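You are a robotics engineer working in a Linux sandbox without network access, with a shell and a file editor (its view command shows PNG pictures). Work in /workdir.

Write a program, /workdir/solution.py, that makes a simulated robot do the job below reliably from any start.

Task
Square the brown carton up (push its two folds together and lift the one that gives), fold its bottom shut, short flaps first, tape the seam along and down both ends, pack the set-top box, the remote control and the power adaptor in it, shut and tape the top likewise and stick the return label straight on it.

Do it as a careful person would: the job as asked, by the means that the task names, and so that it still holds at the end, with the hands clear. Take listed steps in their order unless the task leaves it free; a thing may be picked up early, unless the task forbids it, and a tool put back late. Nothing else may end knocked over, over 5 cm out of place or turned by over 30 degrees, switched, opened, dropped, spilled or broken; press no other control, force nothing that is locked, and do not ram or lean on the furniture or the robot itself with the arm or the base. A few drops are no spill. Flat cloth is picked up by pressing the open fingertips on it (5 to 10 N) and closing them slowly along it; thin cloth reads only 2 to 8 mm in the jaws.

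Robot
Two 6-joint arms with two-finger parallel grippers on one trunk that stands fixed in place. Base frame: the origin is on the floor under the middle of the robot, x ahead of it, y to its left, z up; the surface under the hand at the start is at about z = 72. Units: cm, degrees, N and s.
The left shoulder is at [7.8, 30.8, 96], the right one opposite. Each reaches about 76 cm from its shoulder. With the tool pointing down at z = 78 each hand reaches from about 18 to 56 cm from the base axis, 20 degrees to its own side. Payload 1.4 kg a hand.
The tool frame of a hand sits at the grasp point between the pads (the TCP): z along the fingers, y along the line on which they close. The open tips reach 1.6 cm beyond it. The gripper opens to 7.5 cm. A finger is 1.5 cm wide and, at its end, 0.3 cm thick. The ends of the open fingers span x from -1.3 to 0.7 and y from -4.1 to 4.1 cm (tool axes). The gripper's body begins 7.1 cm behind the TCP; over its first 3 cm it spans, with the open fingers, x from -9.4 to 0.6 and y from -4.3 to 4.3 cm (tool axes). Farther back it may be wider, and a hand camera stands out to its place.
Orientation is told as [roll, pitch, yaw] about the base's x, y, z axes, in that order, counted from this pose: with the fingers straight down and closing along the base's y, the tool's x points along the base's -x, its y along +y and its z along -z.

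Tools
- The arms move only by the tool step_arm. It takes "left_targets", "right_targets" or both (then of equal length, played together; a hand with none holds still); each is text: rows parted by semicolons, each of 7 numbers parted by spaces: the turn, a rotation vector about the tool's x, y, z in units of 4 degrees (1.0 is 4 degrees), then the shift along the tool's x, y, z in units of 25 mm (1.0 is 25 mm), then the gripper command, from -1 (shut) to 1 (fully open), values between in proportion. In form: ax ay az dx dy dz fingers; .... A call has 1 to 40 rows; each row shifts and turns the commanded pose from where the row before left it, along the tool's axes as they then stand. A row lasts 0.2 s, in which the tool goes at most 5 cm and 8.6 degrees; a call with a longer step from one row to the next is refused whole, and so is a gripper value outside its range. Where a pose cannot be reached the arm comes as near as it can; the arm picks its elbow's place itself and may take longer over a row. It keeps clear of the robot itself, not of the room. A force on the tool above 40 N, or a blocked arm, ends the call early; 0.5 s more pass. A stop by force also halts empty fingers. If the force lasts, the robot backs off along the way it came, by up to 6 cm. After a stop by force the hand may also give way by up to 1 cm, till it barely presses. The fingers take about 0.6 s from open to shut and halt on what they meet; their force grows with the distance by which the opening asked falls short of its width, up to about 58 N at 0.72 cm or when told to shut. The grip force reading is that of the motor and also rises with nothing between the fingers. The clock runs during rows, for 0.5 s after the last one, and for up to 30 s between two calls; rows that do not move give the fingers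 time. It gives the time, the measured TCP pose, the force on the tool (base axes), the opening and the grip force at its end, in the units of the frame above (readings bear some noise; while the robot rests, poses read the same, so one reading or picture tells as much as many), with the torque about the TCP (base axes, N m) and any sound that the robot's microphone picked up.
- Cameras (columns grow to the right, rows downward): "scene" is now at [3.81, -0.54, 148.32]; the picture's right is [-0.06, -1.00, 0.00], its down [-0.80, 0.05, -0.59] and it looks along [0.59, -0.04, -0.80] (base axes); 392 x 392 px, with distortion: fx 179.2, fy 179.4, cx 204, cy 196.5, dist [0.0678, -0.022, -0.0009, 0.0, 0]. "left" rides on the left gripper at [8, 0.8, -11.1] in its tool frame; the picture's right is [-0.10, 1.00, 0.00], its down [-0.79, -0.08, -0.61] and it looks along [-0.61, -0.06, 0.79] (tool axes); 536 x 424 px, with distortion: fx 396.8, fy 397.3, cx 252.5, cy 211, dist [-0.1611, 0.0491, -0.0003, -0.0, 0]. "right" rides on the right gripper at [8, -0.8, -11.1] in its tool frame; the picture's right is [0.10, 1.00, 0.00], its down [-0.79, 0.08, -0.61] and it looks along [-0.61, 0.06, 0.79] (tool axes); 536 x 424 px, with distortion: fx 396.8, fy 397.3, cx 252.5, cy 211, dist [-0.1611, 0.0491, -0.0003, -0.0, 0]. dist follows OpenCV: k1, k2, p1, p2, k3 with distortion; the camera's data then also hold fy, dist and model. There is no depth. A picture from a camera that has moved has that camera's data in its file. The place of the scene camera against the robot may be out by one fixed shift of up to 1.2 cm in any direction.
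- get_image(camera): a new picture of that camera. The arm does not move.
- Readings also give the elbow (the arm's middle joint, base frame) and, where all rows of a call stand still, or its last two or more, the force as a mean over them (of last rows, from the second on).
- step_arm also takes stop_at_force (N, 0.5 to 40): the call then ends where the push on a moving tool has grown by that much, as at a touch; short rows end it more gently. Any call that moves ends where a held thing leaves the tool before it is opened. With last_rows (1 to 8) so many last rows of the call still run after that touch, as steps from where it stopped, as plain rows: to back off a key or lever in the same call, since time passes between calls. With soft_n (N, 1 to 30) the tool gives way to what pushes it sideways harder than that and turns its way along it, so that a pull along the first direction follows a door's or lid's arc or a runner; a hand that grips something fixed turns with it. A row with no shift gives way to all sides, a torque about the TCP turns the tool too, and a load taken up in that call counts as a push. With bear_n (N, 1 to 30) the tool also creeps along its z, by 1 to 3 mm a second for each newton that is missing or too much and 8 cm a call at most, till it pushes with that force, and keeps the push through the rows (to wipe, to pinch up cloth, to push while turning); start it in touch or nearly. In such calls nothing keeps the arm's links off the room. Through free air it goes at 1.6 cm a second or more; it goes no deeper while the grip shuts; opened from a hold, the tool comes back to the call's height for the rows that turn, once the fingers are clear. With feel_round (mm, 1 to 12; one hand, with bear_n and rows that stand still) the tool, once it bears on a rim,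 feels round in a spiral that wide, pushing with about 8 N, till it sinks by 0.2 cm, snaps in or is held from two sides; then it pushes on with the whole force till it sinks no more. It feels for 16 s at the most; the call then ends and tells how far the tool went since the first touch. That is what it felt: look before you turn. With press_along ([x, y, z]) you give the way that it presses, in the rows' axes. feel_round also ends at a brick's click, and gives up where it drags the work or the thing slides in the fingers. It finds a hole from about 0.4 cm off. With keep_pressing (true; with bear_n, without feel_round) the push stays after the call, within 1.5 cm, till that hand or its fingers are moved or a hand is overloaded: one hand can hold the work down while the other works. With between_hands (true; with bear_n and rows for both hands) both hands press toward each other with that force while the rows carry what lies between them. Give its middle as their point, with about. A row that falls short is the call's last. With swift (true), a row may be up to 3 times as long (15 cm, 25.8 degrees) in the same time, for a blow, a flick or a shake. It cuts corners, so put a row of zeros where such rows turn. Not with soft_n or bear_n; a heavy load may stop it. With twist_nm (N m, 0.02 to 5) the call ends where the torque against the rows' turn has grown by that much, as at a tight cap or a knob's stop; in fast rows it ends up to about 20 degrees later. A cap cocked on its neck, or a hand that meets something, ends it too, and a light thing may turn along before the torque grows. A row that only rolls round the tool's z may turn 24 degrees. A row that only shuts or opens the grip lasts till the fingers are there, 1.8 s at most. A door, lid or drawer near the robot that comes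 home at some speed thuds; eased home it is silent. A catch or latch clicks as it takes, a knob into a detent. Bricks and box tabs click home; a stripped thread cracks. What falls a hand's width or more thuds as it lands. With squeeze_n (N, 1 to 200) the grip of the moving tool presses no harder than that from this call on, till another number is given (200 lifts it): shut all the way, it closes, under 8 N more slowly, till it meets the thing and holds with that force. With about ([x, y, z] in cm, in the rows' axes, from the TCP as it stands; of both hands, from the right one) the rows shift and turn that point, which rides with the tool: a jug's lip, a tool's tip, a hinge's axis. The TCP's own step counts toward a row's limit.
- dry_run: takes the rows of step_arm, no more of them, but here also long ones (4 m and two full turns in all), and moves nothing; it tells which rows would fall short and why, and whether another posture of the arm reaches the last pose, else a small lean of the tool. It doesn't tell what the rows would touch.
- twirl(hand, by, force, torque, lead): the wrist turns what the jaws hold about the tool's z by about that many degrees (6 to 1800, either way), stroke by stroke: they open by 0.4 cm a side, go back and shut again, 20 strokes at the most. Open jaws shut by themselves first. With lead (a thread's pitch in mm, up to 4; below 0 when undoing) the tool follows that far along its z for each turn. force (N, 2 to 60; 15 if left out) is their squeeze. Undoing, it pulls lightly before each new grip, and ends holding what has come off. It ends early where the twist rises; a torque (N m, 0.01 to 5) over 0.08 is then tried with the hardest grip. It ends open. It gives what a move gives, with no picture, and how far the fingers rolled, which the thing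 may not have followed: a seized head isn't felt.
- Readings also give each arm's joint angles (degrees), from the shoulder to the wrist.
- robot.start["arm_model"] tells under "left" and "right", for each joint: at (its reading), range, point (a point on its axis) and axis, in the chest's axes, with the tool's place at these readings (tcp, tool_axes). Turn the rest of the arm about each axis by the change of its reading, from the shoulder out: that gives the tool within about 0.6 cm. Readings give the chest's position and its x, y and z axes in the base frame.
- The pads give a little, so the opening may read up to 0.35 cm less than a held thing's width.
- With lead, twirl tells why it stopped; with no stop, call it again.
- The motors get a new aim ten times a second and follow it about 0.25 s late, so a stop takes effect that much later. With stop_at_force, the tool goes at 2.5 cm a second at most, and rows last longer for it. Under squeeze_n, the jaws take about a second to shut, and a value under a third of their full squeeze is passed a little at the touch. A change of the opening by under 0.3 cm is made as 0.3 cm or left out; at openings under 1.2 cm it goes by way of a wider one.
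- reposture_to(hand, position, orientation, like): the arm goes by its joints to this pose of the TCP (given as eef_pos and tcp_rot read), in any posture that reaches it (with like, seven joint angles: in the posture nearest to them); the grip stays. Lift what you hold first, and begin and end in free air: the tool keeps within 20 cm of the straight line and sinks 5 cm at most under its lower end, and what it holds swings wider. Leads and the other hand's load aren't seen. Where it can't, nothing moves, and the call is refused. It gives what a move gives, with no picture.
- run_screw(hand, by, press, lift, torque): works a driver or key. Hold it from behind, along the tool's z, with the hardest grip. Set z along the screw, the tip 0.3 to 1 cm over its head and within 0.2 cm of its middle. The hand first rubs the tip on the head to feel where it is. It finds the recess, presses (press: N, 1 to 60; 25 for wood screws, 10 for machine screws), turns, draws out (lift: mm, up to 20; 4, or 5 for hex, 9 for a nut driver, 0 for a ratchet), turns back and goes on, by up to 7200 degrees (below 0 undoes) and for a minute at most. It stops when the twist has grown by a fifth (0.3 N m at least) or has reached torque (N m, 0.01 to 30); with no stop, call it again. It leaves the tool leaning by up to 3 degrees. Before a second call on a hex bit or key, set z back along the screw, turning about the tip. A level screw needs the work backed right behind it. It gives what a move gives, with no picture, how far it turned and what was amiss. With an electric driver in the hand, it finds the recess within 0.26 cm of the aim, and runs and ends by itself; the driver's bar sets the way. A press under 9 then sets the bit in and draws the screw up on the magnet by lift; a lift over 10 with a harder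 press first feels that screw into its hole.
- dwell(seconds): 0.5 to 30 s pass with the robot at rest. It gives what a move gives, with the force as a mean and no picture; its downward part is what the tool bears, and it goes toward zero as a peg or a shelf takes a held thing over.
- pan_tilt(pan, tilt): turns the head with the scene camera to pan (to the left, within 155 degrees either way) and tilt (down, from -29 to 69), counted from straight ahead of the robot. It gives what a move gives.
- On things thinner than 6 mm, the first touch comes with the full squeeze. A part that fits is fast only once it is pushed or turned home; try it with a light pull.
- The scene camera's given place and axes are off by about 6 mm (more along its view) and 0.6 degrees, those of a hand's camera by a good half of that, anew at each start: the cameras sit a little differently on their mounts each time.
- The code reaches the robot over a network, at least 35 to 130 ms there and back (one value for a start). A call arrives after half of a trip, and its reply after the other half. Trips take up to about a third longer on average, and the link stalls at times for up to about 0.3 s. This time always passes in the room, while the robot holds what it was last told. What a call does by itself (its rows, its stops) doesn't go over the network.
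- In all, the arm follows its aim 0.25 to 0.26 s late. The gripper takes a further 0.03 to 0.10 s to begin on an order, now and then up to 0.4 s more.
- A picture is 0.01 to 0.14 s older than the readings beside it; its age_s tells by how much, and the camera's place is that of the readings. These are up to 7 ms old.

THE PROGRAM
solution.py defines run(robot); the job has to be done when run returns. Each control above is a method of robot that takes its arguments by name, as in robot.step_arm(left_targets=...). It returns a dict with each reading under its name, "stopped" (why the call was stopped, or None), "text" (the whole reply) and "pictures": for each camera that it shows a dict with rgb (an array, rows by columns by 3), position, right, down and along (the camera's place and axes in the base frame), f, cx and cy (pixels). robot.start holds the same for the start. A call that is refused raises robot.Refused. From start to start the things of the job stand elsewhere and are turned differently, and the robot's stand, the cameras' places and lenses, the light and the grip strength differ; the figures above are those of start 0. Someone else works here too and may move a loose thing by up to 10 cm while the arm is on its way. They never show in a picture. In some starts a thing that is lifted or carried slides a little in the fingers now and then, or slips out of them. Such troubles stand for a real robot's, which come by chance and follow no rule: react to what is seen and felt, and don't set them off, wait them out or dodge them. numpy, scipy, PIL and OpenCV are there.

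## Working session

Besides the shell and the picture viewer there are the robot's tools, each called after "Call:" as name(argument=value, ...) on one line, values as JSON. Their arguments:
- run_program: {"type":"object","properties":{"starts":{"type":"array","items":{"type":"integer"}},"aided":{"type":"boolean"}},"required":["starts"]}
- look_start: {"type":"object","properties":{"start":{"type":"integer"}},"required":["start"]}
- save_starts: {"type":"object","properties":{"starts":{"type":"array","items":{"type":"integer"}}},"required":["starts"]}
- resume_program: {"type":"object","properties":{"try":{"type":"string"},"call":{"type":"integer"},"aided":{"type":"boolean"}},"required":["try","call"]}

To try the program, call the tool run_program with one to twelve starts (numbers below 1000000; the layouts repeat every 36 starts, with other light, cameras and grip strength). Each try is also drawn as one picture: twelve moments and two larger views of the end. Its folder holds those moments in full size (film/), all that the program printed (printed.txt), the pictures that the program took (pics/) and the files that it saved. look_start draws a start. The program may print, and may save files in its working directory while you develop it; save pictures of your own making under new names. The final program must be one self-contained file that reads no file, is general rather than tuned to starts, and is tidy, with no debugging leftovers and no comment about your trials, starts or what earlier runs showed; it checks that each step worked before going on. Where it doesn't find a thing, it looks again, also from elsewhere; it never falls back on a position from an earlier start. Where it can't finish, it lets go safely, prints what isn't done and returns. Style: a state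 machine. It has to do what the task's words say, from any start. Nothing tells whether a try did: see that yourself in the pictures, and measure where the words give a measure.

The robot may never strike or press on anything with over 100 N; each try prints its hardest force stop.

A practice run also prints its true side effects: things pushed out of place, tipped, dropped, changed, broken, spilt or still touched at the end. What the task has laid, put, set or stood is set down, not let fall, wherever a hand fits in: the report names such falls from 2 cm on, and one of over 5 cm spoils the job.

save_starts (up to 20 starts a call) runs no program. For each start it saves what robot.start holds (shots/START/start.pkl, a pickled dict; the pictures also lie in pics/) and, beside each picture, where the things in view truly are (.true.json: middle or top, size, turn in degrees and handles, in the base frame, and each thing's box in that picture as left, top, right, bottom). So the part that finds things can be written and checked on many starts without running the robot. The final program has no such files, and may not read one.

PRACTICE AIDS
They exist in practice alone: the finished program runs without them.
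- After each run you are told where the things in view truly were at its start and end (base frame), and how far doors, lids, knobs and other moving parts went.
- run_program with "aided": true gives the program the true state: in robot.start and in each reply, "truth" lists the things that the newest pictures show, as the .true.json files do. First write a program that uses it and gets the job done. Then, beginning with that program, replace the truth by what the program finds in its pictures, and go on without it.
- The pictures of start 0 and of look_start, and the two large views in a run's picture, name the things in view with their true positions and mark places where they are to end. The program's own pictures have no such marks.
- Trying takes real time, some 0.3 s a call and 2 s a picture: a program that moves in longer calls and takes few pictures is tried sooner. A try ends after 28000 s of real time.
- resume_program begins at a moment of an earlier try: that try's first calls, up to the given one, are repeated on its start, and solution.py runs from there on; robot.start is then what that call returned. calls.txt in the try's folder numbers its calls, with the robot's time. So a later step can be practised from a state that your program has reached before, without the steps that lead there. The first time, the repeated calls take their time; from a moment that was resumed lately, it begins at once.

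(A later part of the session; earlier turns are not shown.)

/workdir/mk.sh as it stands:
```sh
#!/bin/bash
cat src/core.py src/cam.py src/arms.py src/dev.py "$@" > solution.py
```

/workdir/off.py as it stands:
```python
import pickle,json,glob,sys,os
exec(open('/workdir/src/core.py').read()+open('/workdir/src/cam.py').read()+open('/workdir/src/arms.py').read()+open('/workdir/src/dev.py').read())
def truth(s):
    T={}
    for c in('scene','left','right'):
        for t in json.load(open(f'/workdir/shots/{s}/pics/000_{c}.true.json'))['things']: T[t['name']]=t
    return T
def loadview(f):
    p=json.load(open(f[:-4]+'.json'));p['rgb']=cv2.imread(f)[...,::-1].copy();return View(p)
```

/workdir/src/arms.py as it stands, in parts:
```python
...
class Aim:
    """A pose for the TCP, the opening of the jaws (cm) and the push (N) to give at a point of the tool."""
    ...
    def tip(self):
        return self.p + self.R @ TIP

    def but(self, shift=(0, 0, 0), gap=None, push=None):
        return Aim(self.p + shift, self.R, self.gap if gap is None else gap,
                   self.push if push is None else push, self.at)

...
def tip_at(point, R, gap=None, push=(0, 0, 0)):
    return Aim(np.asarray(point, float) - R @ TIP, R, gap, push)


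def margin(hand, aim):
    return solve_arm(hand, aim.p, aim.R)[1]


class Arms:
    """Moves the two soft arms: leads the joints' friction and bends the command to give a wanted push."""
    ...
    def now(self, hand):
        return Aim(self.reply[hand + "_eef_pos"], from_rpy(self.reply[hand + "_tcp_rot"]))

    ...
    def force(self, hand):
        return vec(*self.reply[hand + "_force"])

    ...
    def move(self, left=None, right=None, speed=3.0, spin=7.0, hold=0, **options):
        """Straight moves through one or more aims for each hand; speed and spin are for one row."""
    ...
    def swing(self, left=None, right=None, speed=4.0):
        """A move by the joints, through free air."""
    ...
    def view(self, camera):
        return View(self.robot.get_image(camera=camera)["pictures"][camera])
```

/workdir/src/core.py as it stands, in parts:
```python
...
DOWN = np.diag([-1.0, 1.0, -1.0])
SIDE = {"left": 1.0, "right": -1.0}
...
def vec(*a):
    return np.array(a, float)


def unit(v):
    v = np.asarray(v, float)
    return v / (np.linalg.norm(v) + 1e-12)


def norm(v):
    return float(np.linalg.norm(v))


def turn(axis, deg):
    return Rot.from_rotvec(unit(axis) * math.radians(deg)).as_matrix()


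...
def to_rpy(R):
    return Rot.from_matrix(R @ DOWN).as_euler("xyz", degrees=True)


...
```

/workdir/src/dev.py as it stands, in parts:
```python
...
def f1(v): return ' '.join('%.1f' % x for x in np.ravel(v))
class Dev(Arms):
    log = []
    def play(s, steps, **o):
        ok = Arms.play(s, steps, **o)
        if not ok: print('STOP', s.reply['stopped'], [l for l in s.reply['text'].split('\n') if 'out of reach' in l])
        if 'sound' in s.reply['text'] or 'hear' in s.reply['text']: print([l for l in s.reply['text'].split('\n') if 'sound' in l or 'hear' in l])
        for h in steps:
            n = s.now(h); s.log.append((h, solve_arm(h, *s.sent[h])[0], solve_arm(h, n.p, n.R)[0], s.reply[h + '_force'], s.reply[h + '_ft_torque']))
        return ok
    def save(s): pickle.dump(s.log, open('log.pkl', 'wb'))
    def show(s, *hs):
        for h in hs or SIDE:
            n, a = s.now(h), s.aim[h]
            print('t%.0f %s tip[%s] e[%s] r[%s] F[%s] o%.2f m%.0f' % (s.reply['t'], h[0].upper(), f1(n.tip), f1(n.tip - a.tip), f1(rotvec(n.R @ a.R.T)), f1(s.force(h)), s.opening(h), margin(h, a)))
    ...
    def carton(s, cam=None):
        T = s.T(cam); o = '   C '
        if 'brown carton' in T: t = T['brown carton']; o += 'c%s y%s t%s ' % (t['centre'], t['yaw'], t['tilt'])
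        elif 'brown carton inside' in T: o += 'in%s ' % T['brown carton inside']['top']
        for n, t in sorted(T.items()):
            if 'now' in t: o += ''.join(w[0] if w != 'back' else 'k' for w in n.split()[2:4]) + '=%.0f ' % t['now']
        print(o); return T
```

```bash
cd /workdir && cat > clr.py <<'EOF'
from off import *
def rect(t):
    u=turn(Z,t['yaw'])@X;w=np.cross(Z,u);c=vec(*t['centre']);a,b=t['size'][:2]
    return np.array([c+i*u*a/2+j*w*b/2 for i in np.linspace(-1,1,9) for j in np.linspace(-1,1,9)])[:,:2]
for s in range(36):
    T=truth(s);t=T['brown carton inside'];u=turn(Z,t['yaw'])@X;v=np.cross(Z,u);c=vec(*t['top'])+4.2*v
    L=(c-11*u)[:2];R=(c+26*u)[:2];o=[]
    for n in('set-top box','remote control','power adaptor','return label'):
        o.append(np.linalg.norm(rect(T[n])-L,axis=1).min() if n in T else -1)
    ymin=min(rect(T[n])[:,1].min() for n in('set-top box','remote control','power adaptor','return label') if n in T)
    g=T.get('blue tape gun')
    print(s,f1(c[:2]),t['yaw'],'|',f1(o),'| ymin %.0f'%ymin,'gun',g and (g['centre'][:2],g['yaw']))
EOF
python clr.py
```

```text
0 39.0 -19.2 -83.0 | 6.9 14.4 11.9 26.9 | ymin -6 gun ([52.7, -55.8], 0.0)
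1 41.7 -8.0 -109.0 | 14.5 9.2 9.4 13.0 | ymin 7 gun ([47.9, -42.2], 13.0)
2 40.1 -13.4 -89.0 | 14.0 14.6 6.0 15.8 | ymin 3 gun ([44.7, -49.7], 7.0)
3 49.0 -8.7 -90.0 | 4.4 13.1 3.5 12.3 | ymin 5 gun None
4 49.0 -8.7 -90.0 | 12.3 17.2 1.7 12.3 | ymin 3 gun ([53.4, -46.8], 10.0)
5 50.8 -21.4 -66.0 | 12.0 21.7 10.1 19.7 | ymin -5 gun None
6 44.0 -8.7 -90.0 | 0.7 14.1 14.1 12.3 | ymin -5 gun None
7 48.5 -9.6 -100.0 | 4.1 12.7 12.5 20.6 | ymin 1 gun ([58.7, -42.3], 8.0)
8 39.4 -21.8 -94.0 | 8.8 18.4 5.2 15.4 | ymin -8 gun None
9 37.2 -16.7 -93.0 | 4.1 10.1 14.9 20.7 | ymin -13 gun ([50.4, -52.5], 23.0)
10 48.2 -8.1 -96.0 | 10.7 13.2 6.2 15.3 | ymin 7 gun ([51.0, -45.2], 25.0)
11 49.4 -7.5 -125.0 | 21.6 23.5 12.8 11.2 | ymin 10 gun ([49.9, -39.3], 4.0)
12 51.2 -15.3 -94.0 | 6.1 20.2 10.3 19.6 | ymin 1 gun None
13 37.3 -15.0 -112.0 | 14.8 18.0 5.5 9.5 | ymin 0 gun None
14 41.0 -13.4 -88.0 | 11.7 18.7 9.4 19.9 | ymin 3 gun ([51.7, -46.1], -2.0)
15 50.7 -10.5 -82.0 | 12.0 17.7 10.6 20.6 | ymin 5 gun None
16 44.6 -26.7 1.0 | 19.5 34.2 22.7 35.3 | ymin -12 gun ([52.7, -53.0], 19.0)
17 42.0 -24.9 -75.0 | 5.5 17.3 12.6 22.2 | ymin -10 gun None
18 55.3 -8.4 -112.0 | 16.6 20.8 14.1 8.7 | ymin 7 gun ([51.4, -48.8], 6.0)
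19 49.0 -18.7 -90.0 | 4.4 13.0 3.5 12.3 | ymin -5 gun ([53.4, -56.8], 10.0)
20 54.0 -18.7 -90.0 | 4.4 14.1 1.6 12.3 | ymin -6 gun ([58.4, -56.8], 10.0)
21 52.0 -21.0 -73.0 | 7.1 19.2 9.8 13.8 | ymin -4 gun None
22 44.1 -27.8 -67.0 | 9.4 20.3 8.2 18.9 | ymin -10 gun ([53.0, -58.3], 9.0)
23 50.6 -16.5 -88.0 | 6.4 19.9 6.1 17.6 | ymin -1 gun ([57.5, -51.6], 2.0)
24 49.0 -8.7 -90.0 | 11.4 19.4 8.3 12.3 | ymin 3 gun ([53.4, -46.8], 10.0)
25 50.3 -9.9 -79.0 | 3.9 19.0 20.3 12.7 | ymin -14 gun None
26 52.1 -8.7 -82.0 | 9.6 15.6 5.2 23.8 | ymin 5 gun None
27 45.9 -11.4 -69.0 | 9.9 19.9 25.8 24.2 | ymin -13 gun None
28 37.8 -25.1 -77.0 | 11.6 21.4 14.0 20.3 | ymin -11 gun ([53.7, -62.5], 12.0)
29 46.7 -8.4 -61.0 | 5.6 18.0 13.8 19.7 | ymin 6 gun None
30 45.5 -14.2 -94.0 | 6.5 19.6 13.8 19.8 | ymin -1 gun None
31 46.7 -9.4 -79.0 | 5.3 17.5 7.5 18.6 | ymin 5 gun ([52.2, -44.9], 19.0)
32 39.0 -3.7 -90.0 | 10.0 11.6 12.7 12.3 | ymin -1 gun None
33 50.4 -21.6 -111.0 | 20.0 16.9 11.2 10.1 | ymin -7 gun ([47.3, -57.2], 5.0)
34 39.0 -3.7 -90.0 | 2.3 17.8 4.7 12.3 | ymin 9 gun ([43.4, -41.8], 10.0)
35 49.5 -25.8 -99.0 | 4.4 19.2 12.6 15.7 | ymin -11 gun None
```

```bash
cd /workdir && cat > ex/e5.py <<'EOF'
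def lw(d):
    T = d.T(); t = T['brown carton left wall']['now'] if 'brown carton left wall' in T else 180 - T['brown carton back wall']['now']
    return t, T['brown carton']['tilt'] if 'brown carton' in T else -1
def run(robot):
    d = Dev(robot)
    d.swing(Aim((30, 35, 97), DOWN), Aim((30, -35, 97), DOWN))
    tl, tr, lift = 30, -20, 1.5
    T = d.T('scene'); c = vec(*T['brown carton left wall']['centre']); yaw = T['brown carton inside']['yaw']; u = turn(Z, yaw) @ X; v = np.cross(Z, u)
    c = c + 3.5 * u; c[2] = 72.0
    RL = turn(Z, yaw + 90) @ turn(X, -tl) @ DOWN; RR = turn(Z, yaw + 90) @ turn(X, tr) @ DOWN
    up = [tip_at(c - 12.6 * u + 4 * Z, RL, 0), tip_at(c + 28.5 * u + 4 * Z, RR, 0)]
    d.move([up[0].but(3 * Z), up[0]], [up[1].but(3 * Z), up[1]])
    d.move(up[0].but(-4 * Z, push=-2 * Z), up[1].but(-4 * Z, push=-1 * Z), speed=1)
    zl = d.now('left').tip[2] - 72; zr = d.now('right').tip[2] - 72
    f = lambda h: f1(np.r_[(d.now(h).tip - c) @ u, d.now(h).tip[2], to_rpy(d.now(h).R)[0], d.force(h) @ u, d.force(h)[2]])
    def go(F, th):
        a = math.radians(th); C = vec(11 + 15 * math.cos(a), 15 * math.sin(a)); dd = unit(C + vec(11, 0))
        d.move(tip_at(c - 11.5 * u + zl * Z, RL, push=F * dd[0] * u - 3 * Z), tip_at(c + (C[0] + 0.5) * u + (zr + C[1] - 0.5) * Z, RR, push=-F * (dd[0] * u + dd[1] * Z)), speed=0.7, hold=1)
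        print(F, th, 'L', f('left'), '| R', f('right'), lw(d))
    go(3, 2)
    for F in (8, 12, 14, 16, 18, 20):
        go(F, 8)
        if lw(d)[0] > 3 or d.reply['stopped']: break
    if lw(d)[0] < 3: return
    for F, th in ((12, 14), (8, 20), (6, 20), (4, 20), (3, 20), (2, 20), (4, 30), (4, 45), (3, 60), (3, 75), (3, 90)): go(F, th)
    d.view('left'); d.view('right'); d.carton('scene')
    for th in (80, 70, 60, 50, 40): go(0, th)
    d.move(right=d.aim['right'].but(4 * u)); d.carton('scene'); robot.dwell(seconds=10); d.carton('scene')
EOF
./mk.sh ex/e5.py
```

```text
(no output)
```

Call:
run_program(starts=[14], aided=true)

```text
start 14: the program ran to its end; ended at 50 s after 34 calls; force stops 0; side effects: none; picture: runs/017_start14/film.png
truly, at the start (base frame, cm): brown carton middle [41.0, -13.4, 72.2], turned -88.0 degrees; set-top box middle [30.5, 11.8, 73.4], turned 117.0 degrees; brown carton inside top [36.8, -13.5, 79.8], turned -88.0 degrees; remote control middle [44.9, 20.1, 73.0], turned 17.0 degrees; power adaptor middle [47.5, 6.9, 73.5], turned 150.0 degrees; return label middle [62.3, 10.9, 79.5], turned -73.0 degrees; brown carton front bottom flap middle [32.3, -13.7, 72.2], turned to 0.0 degrees (shut 90.0, open 0.0); brown carton left bottom flap middle [32.6, -10.2, 72.8], turned to 0.0 degrees (shut 90.0, open 0.0); brown carton left wall middle [40.8, -9.9, 72.8], turned to 2.0 degrees (shut 90.0, open 0.0); brown carton back bottom flap middle [32.9, -28.7, 73.1], turned to 0.0 degrees (shut 90.0, open 0.0); brown carton back wall middle [41.6, -28.4, 73.1], turned to 178.0 degrees (shut 90.0, open 0.0); brown carton front top flap middle [49.6, -13.0, 72.2], turned to 0.0 degrees (shut 90.0, open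 0.0); brown carton left top flap middle [49.1, -9.5, 72.8], turned to 0.0 degrees (shut 90.0, open 0.0); brown carton back top flap middle [50.2, -28.0, 73.1], turned to 0.0 degrees (shut 90.0, open 0.0); blue tape gun middle [51.7, -46.1, 74.9], turned -2.0 degrees; label feeder middle [65.4, 11.8, 75.7], turned -73.0 degrees
truly, at the end (base frame, cm): brown carton middle [41.1, -12.7, 72.2], turned -88.0 degrees; set-top box middle [30.5, 11.8, 73.4], turned 117.0 degrees; brown carton inside top [36.9, -12.8, 79.8], turned -88.0 degrees; remote control middle [44.9, 20.1, 73.0], turned 17.0 degrees; power adaptor middle [47.5, 6.9, 73.5], turned 150.0 degrees; return label middle [62.3, 10.9, 79.5], turned -73.0 degrees; brown carton left wall middle [40.9, -8.0, 76.5], turned to 31.7 degrees (shut 90.0, open 0.0); brown carton left bottom flap middle [32.7, -8.2, 76.5], turned to 0.0 degrees (shut 90.0, open 0.0); brown carton right wall middle [41.6, -30.2, 76.2], turned to 31.7 degrees (shut 90.0, open 0.0); brown carton left top flap middle [49.1, -7.7, 76.5], turned to 0.0 degrees (shut 90.0, open 0.0); brown carton right bottom flap middle [33.4, -30.4, 76.1], turned to -0.0 degrees (shut 90.0, open 0.0); brown carton front bottom flap middle [32.4, -13.0, 72.2], turned to 0.0 degrees (shut 90.0, open 0.0); brown carton back wall middle [41.5, -25.4, 80.5], turned to 148.3 degrees (shut 90.0, open 0.0); blue tape gun middle [51.7, -46.1, 74.9], turned -2.0 degrees; brown carton back bottom flap middle [32.9, -25.7, 80.5], turned to 0.0 degrees (shut 90.0, open 0.0); brown carton back top flap middle [50.1, -25.1, 80.5], turned to 0.0 degrees (shut 90.0, open 0.0)
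truly, parts that move: brown carton front bottom flap turns from 90 (shut) to 0 (open) degrees: 0 at the start, 0 to 0 on the way, 0 at the end; brown carton left bottom flap turns from 90 (shut) to 0 (open) degrees: 0 at the start, 0 to 0 on the way, 0 at the end; brown carton left wall turns from 90 (shut) to 0 (open) degrees: 2 at the start, 2 to 89.5 on the way, 31.7 at the end; brown carton back bottom flap turns from 90 (shut) to 0 (open) degrees: 0 at the start, 0 to 0 on the way, 0 at the end; brown carton back wall turns from 90 (shut) to 0 (open) degrees: 178 at the start, 90.5 to 178 on the way, 148.3 at the end; brown carton front top flap turns from 90 (shut) to 0 (open) degrees: 0 at the start, 0 to 0.1 on the way, 0.1 at the end; brown carton left top flap turns from 90 (shut) to 0 (open) degrees: 0 at the start, 0 to 0 on the way, 0 at the end; brown carton back top flap turns from 90 (shut) to 0 (open) degrees: 0 at the start, 0 to 0 on the way, 0 at the end
3 2 L -11.0 72.3 -29.9 -3.6 4.6 | R 26.2 72.0 -19.7 2.0 0.9 (2.0, 0)
8 8 L -10.8 72.3 -30.3 -9.1 4.2 | R 25.7 73.3 -19.1 8.3 -1.7 (2.0, 2)
12 8 L -10.7 72.4 -30.8 -10.7 1.6 | R 25.6 73.3 -18.8 11.8 -1.9 (2.0, 2)
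14 8 L -10.6 72.4 -30.8 -13.7 3.5 | R 25.5 73.3 -18.7 12.9 -1.3 (2.0, 2)
16 8 L -10.6 72.4 -30.9 -15.6 3.3 | R 25.5 73.3 -18.6 14.2 -0.7 (2.0, 2)
18 8 L -10.5 72.5 -31.0 -17.0 4.3 | R 25.4 73.3 -18.5 17.0 -0.6 (2.0, 2)
20 8 L -10.5 72.5 -31.1 -18.0 4.6 | R 25.3 73.3 -18.4 18.5 -0.8 (7.3, 0)
12 14 L -10.7 72.4 -30.7 -12.2 4.4 | R 25.3 74.6 -18.7 10.8 -1.9 (11.6, 0)
8 20 L -10.8 72.3 -30.5 -6.4 4.3 | R 25.2 76.4 -19.0 8.0 -0.8 (12.1, 3)
6 20 L -10.9 72.3 -30.4 -8.3 4.8 | R 25.3 76.5 -19.3 6.8 -1.2 (10.6, 4)
4 20 L -10.9 72.3 -30.4 -1.6 3.8 | R 25.5 76.6 -19.6 3.7 -1.6 (7.1, 5)
3 20 L -10.9 72.3 -30.4 -3.6 4.6 | R 25.5 76.6 -19.8 3.6 -1.6 (6.5, 5)
2 20 L -11.0 72.2 -30.3 -1.8 4.0 | R 25.6 76.6 -20.1 2.9 -0.8 (5.9, 6)
4 30 L -10.9 72.3 -30.4 -3.4 3.1 | R 25.0 79.0 -20.7 6.7 -0.7 (5.9, 9)
4 45 L -10.9 72.3 -30.4 -1.2 4.4 | R 23.9 82.6 -23.5 8.8 0.4 (5.9, 15)
3 60 L -11.0 72.3 -30.4 -2.5 3.8 | R 22.4 86.0 -26.9 10.5 2.2 (12.8, 18)
3 75 L -11.0 72.3 -30.5 -2.1 3.9 | R 15.1 86.2 -19.6 3.6 0.2 (73.7, 1)
3 90 L -11.0 72.3 -30.4 -2.3 3.3 | R 11.2 86.6 -19.8 2.3 2.6 (89.5, 1)
   C c[41.1, -12.8, 72.3] y-88.0 t1 kb=0 kt=0 kw=90 fb=0 lb=0 lt=0 lw=90 rb=-0 rw=90 
0 80 L -11.2 72.2 -30.2 -0.3 4.1 | R 14.6 86.2 -20.9 -1.3 0.6 (77.1, 0)
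0 70 L -11.2 72.2 -30.2 -0.1 4.9 | R 17.1 85.6 -20.8 -0.8 -0.3 (67.0, 1)
0 60 L -11.2 72.2 -30.2 -0.8 4.2 | R 19.3 84.4 -20.8 -0.6 -0.2 (56.5, 0)
0 50 L -11.2 72.2 -30.2 -0.0 4.5 | R 21.4 83.0 -20.8 -0.8 1.4 (44.3, 0)
0 40 L -11.2 72.2 -30.3 -0.7 4.3 | R 23.3 81.2 -20.7 -0.6 1.7 (31.7, 0)
   C c[41.1, -12.7, 72.2] y-88.0 t0 kb=0 kt=0 kw=148 fb=0 lb=0 lt=0 lw=32 rb=-0 rw=32 
   C c[41.1, -12.7, 72.2] y-88.0 t0 kb=0 kt=0 kw=148 fb=0 lb=0 lt=0 lw=32 rb=-0 rw=32
```

```bash
cd /workdir && cut -c1-150 runs/017_start14/calls.txt | tail -20; ls runs/017_start14
```

```text
15 19.2 s step_arm
16 20.2 s step_arm
17 21.1 s step_arm
18 22.7 s step_arm
19 24.7 s step_arm
20 26.6 s step_arm
21 28.6 s step_arm
22 30.6 s step_arm
23 30.6 s get_image
24 30.7 s get_image
25 30.7 s get_image
26 32.3 s step_arm
27 33.9 s step_arm
28 35.4 s step_arm
29 37.0 s step_arm
30 38.6 s step_arm
31 39.5 s step_arm
32 39.5 s get_image
33 50.1 s dwell
34 50.2 s get_image
calls.txt
film
film.png
pics
printed.txt
solution.py
```

```bash
cd /workdir && python - <<'EOF'
s=open('src/dev.py').read()
s=s.replace('''class Dev(Arms):
    log = []
''','''import base64
class Count:
    def __init__(s, robot, n=0): s._r, s.n, s.start = robot, n, robot.start
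    def __getattr__(s, k):
        f = getattr(s._r, k)
        def g(*a, **kw):
            s.n += 1
            return f(*a, **kw)
        return g
class Plain(pickle.Pickler):
    def reducer_override(s, o):
        if type(o).__module__ == Aim.__module__ and not isinstance(o, type) and hasattr(o, '__dict__') and not callable(o): return dict, ({'__cls': type(o).__name__, '__d': o.__dict__},)
        return NotImplemented
def revive(o):
    if isinstance(o, dict):
        if '__cls' in o:
            x = object.__new__(globals()[o['__cls']]); x.__dict__.update(revive(o['__d'])); return x
        return {k: revive(v) for k, v in o.items()}
    if isinstance(o, (list, tuple)): return type(o)(revive(v) for v in o)
    return o
RESUME = None
class Dev(Arms):
    log = []
    def __init__(s, robot):
        Arms.__init__(s, Count(robot)); s.mem = {}; s.stage = None
        if RESUME:
            st = revive(pickle.loads(base64.b64decode(RESUME))); s.robot.n = st.pop('calls'); s.__dict__.update(st)
    def mark(s, name):
        st = {k: v for k, v in s.__dict__.items() if k not in ('robot',)}; st['calls'] = s.robot.n; st['stage'] = name
        st['reply'] = {k: v for k, v in s.reply.items() if k != 'pictures'}
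        with open('mark_%s.pkl' % name, 'wb') as f: Plain(f).dump(st)
        print('MARK', name, s.robot.n)
''')
open('src/dev.py','w').write(s)
EOF
cat > mk.sh <<'EOF'
#!/bin/bash
# mk.sh ex/file.py [run:mark]
cat src/core.py src/cam.py src/arms.py src/dev.py $1 > solution.py
if [ -n "$2" ]; then f=$(ls runs/${2%%:*}_*/mark_${2##*:}.pkl); echo "RESUME = '$(base64 -w0 $f)'" >> solution.py; python -c "import pickle;print('$f', 'call', pickle.load(open('$f','rb'))['calls'])"; fi
EOF
cat > ex/e5.py <<'EOF'
def lw(d):
    T = d.T(); t = T['brown carton left wall']['now'] if 'brown carton left wall' in T else 180 - T['brown carton back wall']['now']
    return t, T['brown carton']['tilt'] if 'brown carton' in T else -1
def run(robot):
    d = Dev(robot)
    d.swing(Aim((30, 35, 97), DOWN), Aim((30, -35, 97), DOWN))
    tl, tr, lift = 30, -20, 1.5
    T = d.T('scene'); c = vec(*T['brown carton left wall']['centre']); yaw = T['brown carton inside']['yaw']; u = turn(Z, yaw) @ X; v = np.cross(Z, u)
    c = c + 3.5 * u; c[2] = 72.0
    RL = turn(Z, yaw + 90) @ turn(X, -tl) @ DOWN; RR = turn(Z, yaw + 90) @ turn(X, tr) @ DOWN
    up = [tip_at(c - 12.6 * u + 4 * Z, RL, 0), tip_at(c + 28.5 * u + 4 * Z, RR, 0)]
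    d.move([up[0].but(3 * Z), up[0]], [up[1].but(3 * Z), up[1]])
    d.move(up[0].but(-4 * Z, push=-2 * Z), up[1].but(-4 * Z, push=-1 * Z), speed=1)
    zl = d.now('left').tip[2] - 72; zr = d.now('right').tip[2] - 72
    f = lambda h: f1(np.r_[(d.now(h).tip - c) @ u, d.now(h).tip[2], to_rpy(d.now(h).R)[0], d.force(h) @ u, d.force(h)[2]])
    def go(F, th, RL=RL):
        a = math.radians(th); C = vec(11 + 15 * math.cos(a), 15 * math.sin(a)); dd = unit(C + vec(11, 0))
        d.move(tip_at(c - 11.5 * u + zl * Z, RL, push=F * dd[0] * u - 3 * Z), tip_at(c + (C[0] + 0.5) * u + (zr + C[1] - 0.5) * Z, RR, push=-F * (dd[0] * u + dd[1] * Z)), speed=0.7, hold=1)
        print(F, th, 'L', f('left'), '| R', f('right'), lw(d))
    go(3, 2)
    for F in (14, 18, 20):
        go(F, 8)
        if lw(d)[0] > 3 or d.reply['stopped']: break
    if lw(d)[0] < 3: return
    for F, th in ((14, 20), (12, 35), (8, 50), (4, 70), (3, 90)): go(F, th)
    d.mem.update(c=c, u=u, v=v, yaw=yaw, zl=zl, zr=zr); d.mark('ninety')
    d.robot.dwell(seconds=30)
    for th in (70, 50, 30): go(0, th)
    d.move(right=d.aim['right'].but(3 * u)); d.carton('scene')
    for F, th in ((3, 40), (3, 60), (3, 80)): go(F, th)
    RL2 = turn(Z, yaw + 90) @ turn(X, -56) @ DOWN
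    for F, th in ((3, 90), (3, 105), (3, 118), (0, 100), (0, 80), (0, 60), (0, 40)): go(F, th, RL2)
    d.carton('scene')
EOF
./mk.sh ex/e5.py
```

```text
(no output)
```

Call:
run_program(starts=[14], aided=true)

```text
start 14: the program ran to its end; ended at 83 s after 30 calls; force stops 0; side effects: rt carton left is still touched; rt adaptor is still touched; picture: runs/018_start14/film.png
truly, at the start (base frame, cm): brown carton middle [41.0, -13.4, 72.2], turned -88.0 degrees; set-top box middle [30.5, 11.8, 73.4], turned 117.0 degrees; brown carton inside top [36.8, -13.5, 79.8], turned -88.0 degrees; remote control middle [44.9, 20.1, 73.0], turned 17.0 degrees; power adaptor middle [47.5, 6.9, 73.5], turned 150.0 degrees; return label middle [62.3, 10.9, 79.5], turned -73.0 degrees; brown carton front bottom flap middle [32.3, -13.7, 72.2], turned to 0.0 degrees (shut 90.0, open 0.0); brown carton left bottom flap middle [32.6, -10.2, 72.8], turned to 0.0 degrees (shut 90.0, open 0.0); brown carton left wall middle [40.8, -9.9, 72.8], turned to 2.0 degrees (shut 90.0, open 0.0); brown carton back bottom flap middle [32.9, -28.7, 73.1], turned to 0.0 degrees (shut 90.0, open 0.0); brown carton back wall middle [41.6, -28.4, 73.1], turned to 178.0 degrees (shut 90.0, open 0.0); brown carton front top flap middle [49.6, -13.0, 72.2], turned to 0.0 degrees (shut 90.0, open 0.0); brown carton left top flap middle [49.1, -9.5, 72.8], turned to 0.0 degrees (shut 90.0, open 0.0); brown carton back top flap middle [50.2, -28.0, 73.1], turned to 0.0 degrees (shut 90.0, open 0.0); blue tape gun middle [51.7, -46.1, 74.9], turned -2.0 degrees; label feeder middle [65.4, 11.8, 75.7], turned -73.0 degrees
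truly, at the end (base frame, cm): brown carton middle [41.7, -13.1, 73.0], turned -90.0 degrees; set-top box middle [30.5, 11.8, 73.4], turned 117.0 degrees; brown carton inside top [37.5, -13.7, 80.7], turned -90.0 degrees; remote control middle [44.9, 20.1, 73.0], turned 17.0 degrees; power adaptor middle [48.6, 7.0, 73.5], turned 150.0 degrees; return label middle [62.3, 10.9, 79.5], turned -73.0 degrees; brown carton left wall middle [41.7, -6.0, 80.5], turned to 62.0 degrees (shut 90.0, open 0.0); brown carton right wall middle [41.7, -28.2, 78.6], turned to 62.0 degrees (shut 90.0, open 0.0); brown carton left bottom flap middle [33.5, -6.0, 80.5], turned to 0.0 degrees (shut 90.0, open 0.0); brown carton right bottom flap middle [33.5, -28.2, 78.6], turned to -0.0 degrees (shut 90.0, open 0.0); brown carton left top flap middle [50.0, -6.0, 80.5], turned to 0.0 degrees (shut 90.0, open 0.0); brown carton front bottom flap middle [33.1, -13.1, 73.0], turned to 0.0 degrees (shut 90.0, open 0.0); brown carton back wall middle [41.7, -21.1, 86.1], turned to 118.0 degrees (shut 90.0, open 0.0); brown carton front top flap middle [50.4, -13.1, 73.0], turned to 0.0 degrees (shut 90.0, open 0.0); brown carton back bottom flap middle [33.1, -21.1, 86.1], turned to 0.0 degrees (shut 90.0, open 0.0); brown carton back top flap middle [50.4, -21.1, 86.1], turned to 0.0 degrees (shut 90.0, open 0.0)
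truly, parts that move: brown carton front bottom flap turns from 90 (shut) to 0 (open) degrees: 0 at the start, 0 to 0 on the way, 0 at the end; brown carton left bottom flap turns from 90 (shut) to 0 (open) degrees: 0 at the start, 0 to 0 on the way, 0 at the end; brown carton left wall turns from 90 (shut) to 0 (open) degrees: 2 at the start, 2 to 126.6 on the way, 62 at the end; brown carton back bottom flap turns from 90 (shut) to 0 (open) degrees: 0 at the start, 0 to 0 on the way, 0 at the end; brown carton back wall turns from 90 (shut) to 0 (open) degrees: 178 at the start, 53.4 to 178 on the way, 118 at the end; brown carton front top flap turns from 90 (shut) to 0 (open) degrees: 0 at the start, 0 to 0 on the way, 0 at the end; brown carton left top flap turns from 90 (shut) to 0 (open) degrees: 0 at the start, 0 to 0 on the way, 0 at the end; brown carton back top flap turns from 90 (shut) to 0 (open) degrees: 0 at the start, 0 to 0 on the way, 0 at the end
3 2 L -11.0 72.3 -30.2 -3.9 4.2 | R 26.2 72.0 -19.7 3.4 0.0 (2.0, 0)
14 8 L -10.6 72.4 -30.8 -14.2 4.4 | R 25.6 73.2 -18.6 12.3 -1.3 (2.0, 2)
18 8 L -10.5 72.4 -30.9 -19.0 5.1 | R 25.4 73.2 -18.4 18.1 -2.0 (2.0, 2)
20 8 L -10.5 72.5 -31.0 -19.5 3.7 | R 25.3 73.2 -18.2 18.4 -1.5 (7.0, 0)
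14 20 L -10.6 72.4 -30.8 -13.5 4.4 | R 24.7 76.4 -18.4 12.2 -0.2 (19.5, 0)
12 35 L -10.7 72.4 -30.6 -11.1 4.9 | R 23.0 80.0 -18.4 10.2 0.8 (34.9, 0)
8 50 L -10.8 72.3 -30.5 -7.2 5.0 | R 20.4 82.9 -18.5 6.5 1.4 (50.1, 0)
4 70 L -10.9 72.3 -30.4 -1.7 4.1 | R 16.2 85.6 -19.2 3.3 -1.4 (69.9, 0)
3 90 L -11.0 72.3 -30.3 -1.0 4.5 | R 11.2 86.6 -19.5 2.8 3.4 (89.6, 1)
MARK ninety 13
0 70 L -11.2 72.2 -30.2 0.6 3.9 | R 17.0 85.5 -20.5 -0.7 0.4 (67.9, 0)
0 50 L -11.2 72.2 -30.3 2.0 3.3 | R 21.5 83.2 -20.7 -0.7 1.7 (41.4, 0)
0 30 L -11.2 72.2 -30.3 1.3 4.4 | R 24.8 79.0 -20.9 -1.9 2.2 (35.8, 0)
   C c[41.1, -12.8, 72.2] y-88.0 t0 kb=0 kt=0 kw=144 fb=0 ft=0 lb=0 lt=0 lw=36 rb=-0 
3 40 L -11.0 72.3 -30.5 -2.1 4.9 | R 22.5 81.0 -19.0 1.6 0.2 (40.3, 0)
3 60 L -11.0 72.3 -30.5 -1.4 4.6 | R 18.5 84.4 -19.3 1.5 -2.0 (60.5, 0)
3 80 L -11.0 72.3 -30.5 -2.9 5.8 | R 13.6 86.1 -19.0 3.0 1.2 (80.9, 0)
3 90 L -10.7 73.8 -58.0 -3.1 11.6 | R 10.9 86.4 -19.1 4.1 1.5 (96.0, 5)
3 105 L -10.7 73.9 -58.1 -0.7 10.9 | R 6.8 85.8 -18.4 3.6 1.5 (112.3, 5)
3 118 L -10.7 73.9 -58.3 -2.2 11.1 | R 3.5 84.4 -18.0 2.9 0.7 (126.6, 5)
0 100 L -10.8 73.9 -58.6 -0.3 10.3 | R 9.1 86.1 -20.5 -1.4 0.8 (105.5, 5)
0 80 L -10.8 73.9 -58.7 -0.1 10.0 | R 14.2 86.1 -20.3 -0.8 -0.8 (85.5, 5)
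0 60 L -10.8 73.9 -58.7 -0.1 10.1 | R 19.2 84.6 -20.4 -1.1 1.0 (63.8, 4)
0 40 L -10.8 73.9 -58.7 0.7 10.7 | R 23.2 81.2 -20.6 -0.7 2.1 (62.0, 4)
   C c[41.7, -13.1, 73.0] y-90.0 t4 kb=0 kt=0 kw=118 fb=0 ft=0 lb=0 lt=0 lw=62 rb=-0
```

```bash
cd /workdir && cat > ex/e6.py <<'EOF'
def lw(d):
    T = d.T(); t = T['brown carton left wall']['now'] if 'brown carton left wall' in T else 180 - T['brown carton back wall']['now']
    return t, T['brown carton']['tilt'] if 'brown carton' in T else -1, T['brown carton']['centre'] if 'brown carton' in T else -1
def run(robot):
    d = Dev(robot); m = d.mem; c, u, v, yaw, zl, zr = (m[k] for k in ('c', 'u', 'v', 'yaw', 'zl', 'zr'))
    d.T('scene')
    f = lambda h: f1(np.r_[(d.now(h).tip - c) @ u, d.now(h).tip[2], to_rpy(d.now(h).R)[0], d.force(h) @ u, d.force(h)[2]])
    RR = d.aim['right'].R
    def go(F, phi, th, left=None, tr=-20):
        a = math.radians(th); p = math.radians(phi); w = math.cos(a) * u + math.sin(a) * Z; n = math.sin(a) * u - math.cos(a) * Z
        d.move(left, tip_at(c + 10.8 * u + 14.5 * w + 0.6 * n + (zr + 0.2) * Z, turn(Z, yaw + 90) @ turn(X, tr) @ DOWN, push=-F * (math.sin(p) * u + math.cos(p) * Z)), speed=0.7, hold=1)
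        print(F, phi, th, '| R', f('right'), lw(d))
    go(7, 45, 96); go(10, 28, 100)
    go(10, 25, 102, d.aim['left'].but(-3 * u + 0.5 * Z, push=(0, 0, 0)))
    d.move(d.aim['left'].but(-3 * u + 22 * Z), speed=2)
    for F, phi, th, tr in ((9, 25, 110, -20), (8, 20, 125, -15), (7, 12, 140, -10), (6, 8, 150, -5), (0, 0, 150, -5), (0, 0, 130, -15), (0, 0, 110, -20), (0, 0, 90, -20), (0, 0, 75, -20)): go(F, phi, th, tr=tr)
    d.carton('scene'); d.robot.dwell(seconds=20); d.carton('scene'); d.mark('square')
EOF
./mk.sh ex/e6.py 018:ninety
```

```text
runs/018_start14/mark_ninety.pkl call 13
```

Call:
resume_program(try="018_start14", call=13, aided=true)

```text
start 14: the program ran to its end; ended at 68 s after 17 calls; force stops 0; side effects: none; picture: runs/019_start14/film.png
truly, at the start (base frame, cm): brown carton middle [41.0, -13.4, 72.2], turned -88.0 degrees; set-top box middle [30.5, 11.8, 73.4], turned 117.0 degrees; brown carton inside top [36.8, -13.5, 79.8], turned -88.0 degrees; remote control middle [44.9, 20.1, 73.0], turned 17.0 degrees; power adaptor middle [47.5, 6.9, 73.5], turned 150.0 degrees; return label middle [62.3, 10.9, 79.5], turned -73.0 degrees; brown carton front bottom flap middle [32.3, -13.7, 72.2], turned to 0.0 degrees (shut 90.0, open 0.0); brown carton left bottom flap middle [32.6, -10.2, 72.8], turned to 0.0 degrees (shut 90.0, open 0.0); brown carton left wall middle [40.8, -9.9, 72.8], turned to 2.0 degrees (shut 90.0, open 0.0); brown carton back bottom flap middle [32.9, -28.7, 73.1], turned to 0.0 degrees (shut 90.0, open 0.0); brown carton back wall middle [41.6, -28.4, 73.1], turned to 178.0 degrees (shut 90.0, open 0.0); brown carton front top flap middle [49.6, -13.0, 72.2], turned to 0.0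 degrees (shut 90.0, open 0.0); brown carton left top flap middle [49.1, -9.5, 72.8], turned to 0.0 degrees (shut 90.0, open 0.0); brown carton back top flap middle [50.2, -28.0, 73.1], turned to 0.0 degrees (shut 90.0, open 0.0); blue tape gun middle [51.7, -46.1, 74.9], turned -2.0 degrees; label feeder middle [65.4, 11.8, 75.7], turned -73.0 degrees
truly, at the end (base frame, cm): brown carton middle [41.2, -6.3, 72.2], turned -90.0 degrees; set-top box middle [30.4, 12.3, 73.4], turned 116.0 degrees; brown carton inside top [37.0, -6.4, 79.8], turned -90.0 degrees; remote control middle [44.9, 20.1, 73.0], turned 17.0 degrees; power adaptor middle [47.5, 8.8, 73.5], turned 172.0 degrees; return label middle [62.3, 10.9, 79.5], turned -73.0 degrees; brown carton right wall middle [41.3, -18.3, 79.8], turned to 83.8 degrees (shut 90.0, open 0.0); brown carton right bottom flap middle [33.0, -18.3, 79.8], turned to -0.0 degrees (shut 90.0, open 0.0); brown carton right top flap middle [49.5, -18.3, 79.8], turned to -0.0 degrees (shut 90.0, open 0.0); brown carton back wall middle [41.2, -7.9, 87.5], turned to 96.2 degrees (shut 90.0, open 0.0); brown carton left wall middle [41.2, 4.0, 79.8], turned to 83.8 degrees (shut 90.0, open 0.0); brown carton back bottom flap middle [32.6, -8.0, 87.5], turned to -0.2 degrees (shut 90.0, open 0.0); brown carton left bottom flap middle [33.0, 3.9, 79.8], turned to 1.4 degrees (shut 90.0, open 0.0); brown carton back top flap middle [49.9, -7.9, 87.5], turned to 0.1 degrees (shut 90.0, open 0.0); brown carton left top flap middle [49.4, 4.0, 79.8], turned to 1.3 degrees (shut 90.0, open 0.0); blue tape gun middle [51.7, -46.1, 74.9], turned -2.0 degrees
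truly, parts that move: brown carton front bottom flap turns from 90 (shut) to 0 (open) degrees: 0 at the start, 0 to 0.1 on the way, 0.1 at the end; brown carton left bottom flap turns from 90 (shut) to 0 (open) degrees: 0 at the start, 0 to 2.7 on the way, 1.4 at the end; brown carton left wall turns from 90 (shut) to 0 (open) degrees: 2 at the start, 2 to 135 on the way, 83.8 at the end; brown carton back bottom flap turns from 90 (shut) to 0 (open) degrees: 0 at the start, -0.2 to 0.1 on the way, -0.2 at the end; brown carton back wall turns from 90 (shut) to 0 (open) degrees: 178 at the start, 45 to 178 on the way, 96.2 at the end; brown carton front top flap turns from 90 (shut) to 0 (open) degrees: 0 at the start, 0 to 0.1 on the way, 0.1 at the end; brown carton left top flap turns from 90 (shut) to 0 (open) degrees: 0 at the start, 0 to 4.4 on the way, 1.3 at the end; brown carton back top flap turns from 90 (shut) to 0 (open) degrees: 0 at the start, 0 to 0.1 on the way, 0.1 at the end
7 45 96 | R 9.0 86.4 -18.0 5.7 3.1 (98.2, 1, [41.1, -13.0, 72.3])
10 28 100 | R 7.1 85.4 -16.4 3.9 4.2 (116.7, 3, [40.9, -15.2, 72.7])
10 25 102 | R 5.8 84.2 -14.5 3.4 -0.1 (116.0, 0, [41.0, -13.9, 72.2])
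9 25 110 | R 3.9 83.8 -14.3 4.0 2.0 (115.3, 0, [41.2, -11.5, 72.2])
8 20 125 | R 1.4 82.7 -11.9 3.8 0.8 (116.5, 0, [41.2, -8.9, 72.2])
7 12 140 | R -0.2 80.7 -9.4 0.9 3.5 (123.0, 0, [41.3, -7.6, 72.2])
6 8 150 | R -1.3 78.9 -5.7 -0.6 3.4 (135.0, 0, [41.2, -7.6, 72.2])
0 0 150 | R -1.0 79.1 -6.1 1.3 0.0 (134.1, 0, [41.2, -7.6, 72.2])
0 0 130 | R 2.1 83.6 -15.3 0.3 -1.9 (106.1, 0, [41.2, -6.3, 72.2])
0 0 110 | R 6.5 85.9 -19.9 -2.0 -0.1 (85.3, 0, [41.2, -6.3, 72.2])
0 0 90 | R 11.5 86.6 -19.7 -2.1 -0.2 (83.8, 0, [41.2, -6.3, 72.2])
0 0 75 | R 15.2 86.0 -19.5 -1.9 -0.6 (83.8, 0, [41.2, -6.3, 72.2])
   C c[41.2, -6.3, 72.2] y-90.0 t0 kb=-0 kt=0 kw=96 fb=0 ft=0 lb=1 lt=1 lw=84 rb=-0 
   C c[41.2, -6.3, 72.2] y-90.0 t0 kb=-0 kt=0 kw=96 fb=0 ft=0 lb=1 lt=1 lw=84 rb=-0 
MARK square 30
```

```bash
cd /workdir && cat > r2.py <<'EOF'
from off import *
print('clamp: margins for p=-45..75')
for xc,yc in((42,-5),(42,-15),(42,-25),(48,-15),(48,-25),(36,-20)):
  for tilt in (30,45):
    o=''
    for h,s in(('left',1),('right',-1)):
        o+=' | '+h[0]
        for p,z in((-45,84.4),(-30,84.4),(-20,84.4),(-10,84.4),(-30,79.5),(-20,79.5),(20,87),(45,87),(60,79.5),(75,84.4)):
            R=turn(Y,-p)@turn(X,-s*tilt)@DOWN
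            o+=' %3.0f'%margin(h,tip_at((xc,yc+s*11,z),R))
    print(xc,yc,tilt,o)
print('flap grip')
for xc,yc in((42,-5),(42,-15),(42,-25),(48,-15),(48,-25),(54,-20)):
  for h in SIDE:
    for j in (90,-90):
        o=''
        for p,pt in((90,(-9,87)),(70,(-7,93)),(45,(-1,98)),(20,(5,97)),(0,(7.5,93.5))):
            R=turn(Y,-p)@turn(Z,j)@DOWN
            o+=' %3.0f'%margin(h,Aim((xc+pt[0],yc,pt[1]),R))
        print(xc,yc,h,j,o)
EOF
python r2.py
```

```text
clamp: margins for p=-45..75
42 -5 30  | l -27  -4  15  31   4  23  65  41  24   7 | r -33  -6  11  25   1  18  60  34  18  -0
42 -5 45  | l -16  13  29  42  20  36  51  39  18   3 | r -24   1  15  29   7  22  44  36  22   3
42 -15 30  | l -35 -11   6  24  -9  10  67  55  35  19 | r -37 -14   2  16  -7  10  52  37  19   7
42 -15 45  | l  -9  15  31  45  16  33  59  50  24  12 | r -39 -14   0  13  -7   7  40  33  28  21
42 -25 30  | l -60 -38 -22  -6 -35 -18  41  76  48  32 | r -40 -32 -11   4 -26  -3  38  41  31  22
42 -25 45  | l -25  -5   8  22  -4  10  63  67  35  24 | r -42 -35 -21  -6 -30 -13  23  28  19  10
48 -15 30  | l -69 -45 -27  -8 -43 -24  48  68  41  25 | r -49 -27 -21   2 -24 -15  48  50  33  16
48 -15 45  | l -43 -21  -4  13 -19  -2  57  64  33  20 | r -41 -29 -23  -2 -24 -18  40  34  31  26
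48 -25 30  | l -92 -69 -53 -35 -67 -49  15  59  54  37 | r -61 -40 -25 -18 -38 -20  34  43  37  31
48 -25 45  | l -59 -39 -24  -9 -38 -22  35  72  43  30 | r -58 -41 -29 -24 -41 -26  18  29  21  14
36 -20 30  | l -14   8  24  40  11  28  70  54  37  22 | r -20  -2   9  19   5  17  46  31  12   4
36 -20 45  | l  20  36  42  48  36  42  63  46  22  11 | r -20  -6   4  13   1  11  35  28  20  11
flap grip
42 -5 left 90  -11 -10 -15 -11 -23
42 -5 left -90    6  25  38 -18 -54
42 -5 right 90  -14  29  54  19 -20
42 -5 right -90  -35   0  -4  -1  -3
42 -15 left 90    8 -18 -23 -23 -59
42 -15 left -90   10  23 -13 -62 -94
42 -15 right 90  -38  19  55  30  -1
42 -15 right -90  -69   4  10  12   8
42 -25 left 90   10 -24 -29 -68 -100
42 -25 left -90   -0 -25 -67 -110 -139
42 -25 right 90  -74   2  43  35   8
42 -25 right -90  -87  -4  27  27  10
48 -15 left 90   12  -8 -16 -45 -84
48 -15 left -90   16  27 -26 -82 -118
48 -15 right 90  -28  26  53  23 -23
48 -15 right -90  -47  13  14  14 -12
48 -25 left 90   16 -14 -32 -87 -123
48 -25 left -90   -8 -28 -78 -127 -160
48 -25 right 90  -50  12  41  30 -12
48 -25 right -90  -61   7  27  27 -13
54 -20 left 90   24  -4 -23 -88 -129
54 -20 left -90    8  -8 -66 -125 -163
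54 -20 right 90  -25  29  44   5 -47
54 -20 right -90  -35  22  22  15 -38
```

```bash
cd /workdir && cat >> src/dev.py <<'EOF'
def frame(T):
    """true centre and axes (u along, v toward the top flaps, w toward the back wall)"""
    g = lambda n: T.get('brown carton ' + n if n else 'brown carton')
    u = next(vec(*g(n)['axis']) * s for n, s in (('back bottom flap', 1), ('front bottom flap', -1), ('back top flap', -1), ('front top flap', 1)) if g(n))
    v = next(-vec(*g(n)['axis']) for n in ('left wall', 'back wall', 'right wall') if g(n))
    u = unit(u); v = unit(v - (v @ u) * u); w = np.cross(u, v)
    cs = [vec(*g(n)['centre']) + o for n, o in (('left wall', 10.85 * u), ('right wall', -10.85 * u)) if g(n)] or [vec(*g(n)['centre']) + o for n, o in (('back wall', -7.6 * w), ('', 7.6 * w)) if g(n)]
    return np.mean(cs, 0), u, v, w
def state(d, cam=None, tag=''):
    T = d.T(cam); o = ''
    for n, t in sorted(T.items()):
        if 'now' in t and 'carton' in n and 'back wall' not in n and 'right wall' not in n: o += ''.join(w[0] if w != 'back' else 'k' for w in n.split()[2:4]) + '=%.0f ' % t['now']
    try: c, u, v, w = frame(T); o = 'c[%s] yaw%.0f ut%.0f tip%.0f ' % (f1(c), math.degrees(math.atan2(u[1], u[0])), math.degrees(math.asin(u[2])), math.degrees(math.atan2(-v[2], w[2]))) + o
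    except Exception: pass
    print('  ', tag, o); return T
EOF
cat > ex/e7.py <<'EOF'
def run(robot):
    d = Dev(robot)
    T = state(d, 'scene'); c, u, v, w = frame(T); v = np.cross(Z, u); B = np.column_stack([v, -u, Z])
    def hands(mid, p, half, F=0, dn=0):
        return [tip_at(mid - s * half * u, B @ turn(Y, -p) @ turn(X, -s * 40) @ DOWN, 0, push=s * F * u - dn * Z) for s in (1, -1)]
    g = vec(c[0], c[1], 83.5) - 0.9 * u * 0
    d.move(right=d.aim['right'].but(3 * u + 3 * Z))
    d.swing(*hands(g + 6 * Z, 60, 16)); d.move(*hands(g, 60, 13)); d.show()
    d.move(*hands(g, 60, 11.2, 5), speed=0.7, hold=2); d.show(); state(d)
    g1 = g + 6.5 * Z
    d.move(*hands(g1, 50, 11.2, 5), speed=1.5); state(d)
    g2 = vec(45, -13, 90)
    d.move(*hands(g2, 0, 11.2, 5), speed=1.5, spin=4); d.show(); state(d, 'scene')
    for z, dx in ((88.5, 0), (87.5, 1), (86.5, 2), (85.5, 3), (84.4, 4), (83.8, 4)):
        d.move(*hands(vec(45 + dx, -13, z), 0, 11.2, 4), speed=1); state(d)
    d.move(*hands(vec(49, -13, 84.4), 0, 11.2, 0), speed=1); state(d)
    d.move(*hands(vec(49, -13, 84.4), 0, 15, 0), speed=1); d.show(); state(d, 'scene'); d.mark('stood')
EOF
./mk.sh ex/e7.py 019:square
```

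```text
runs/019_start14/mark_square.pkl call 30
```

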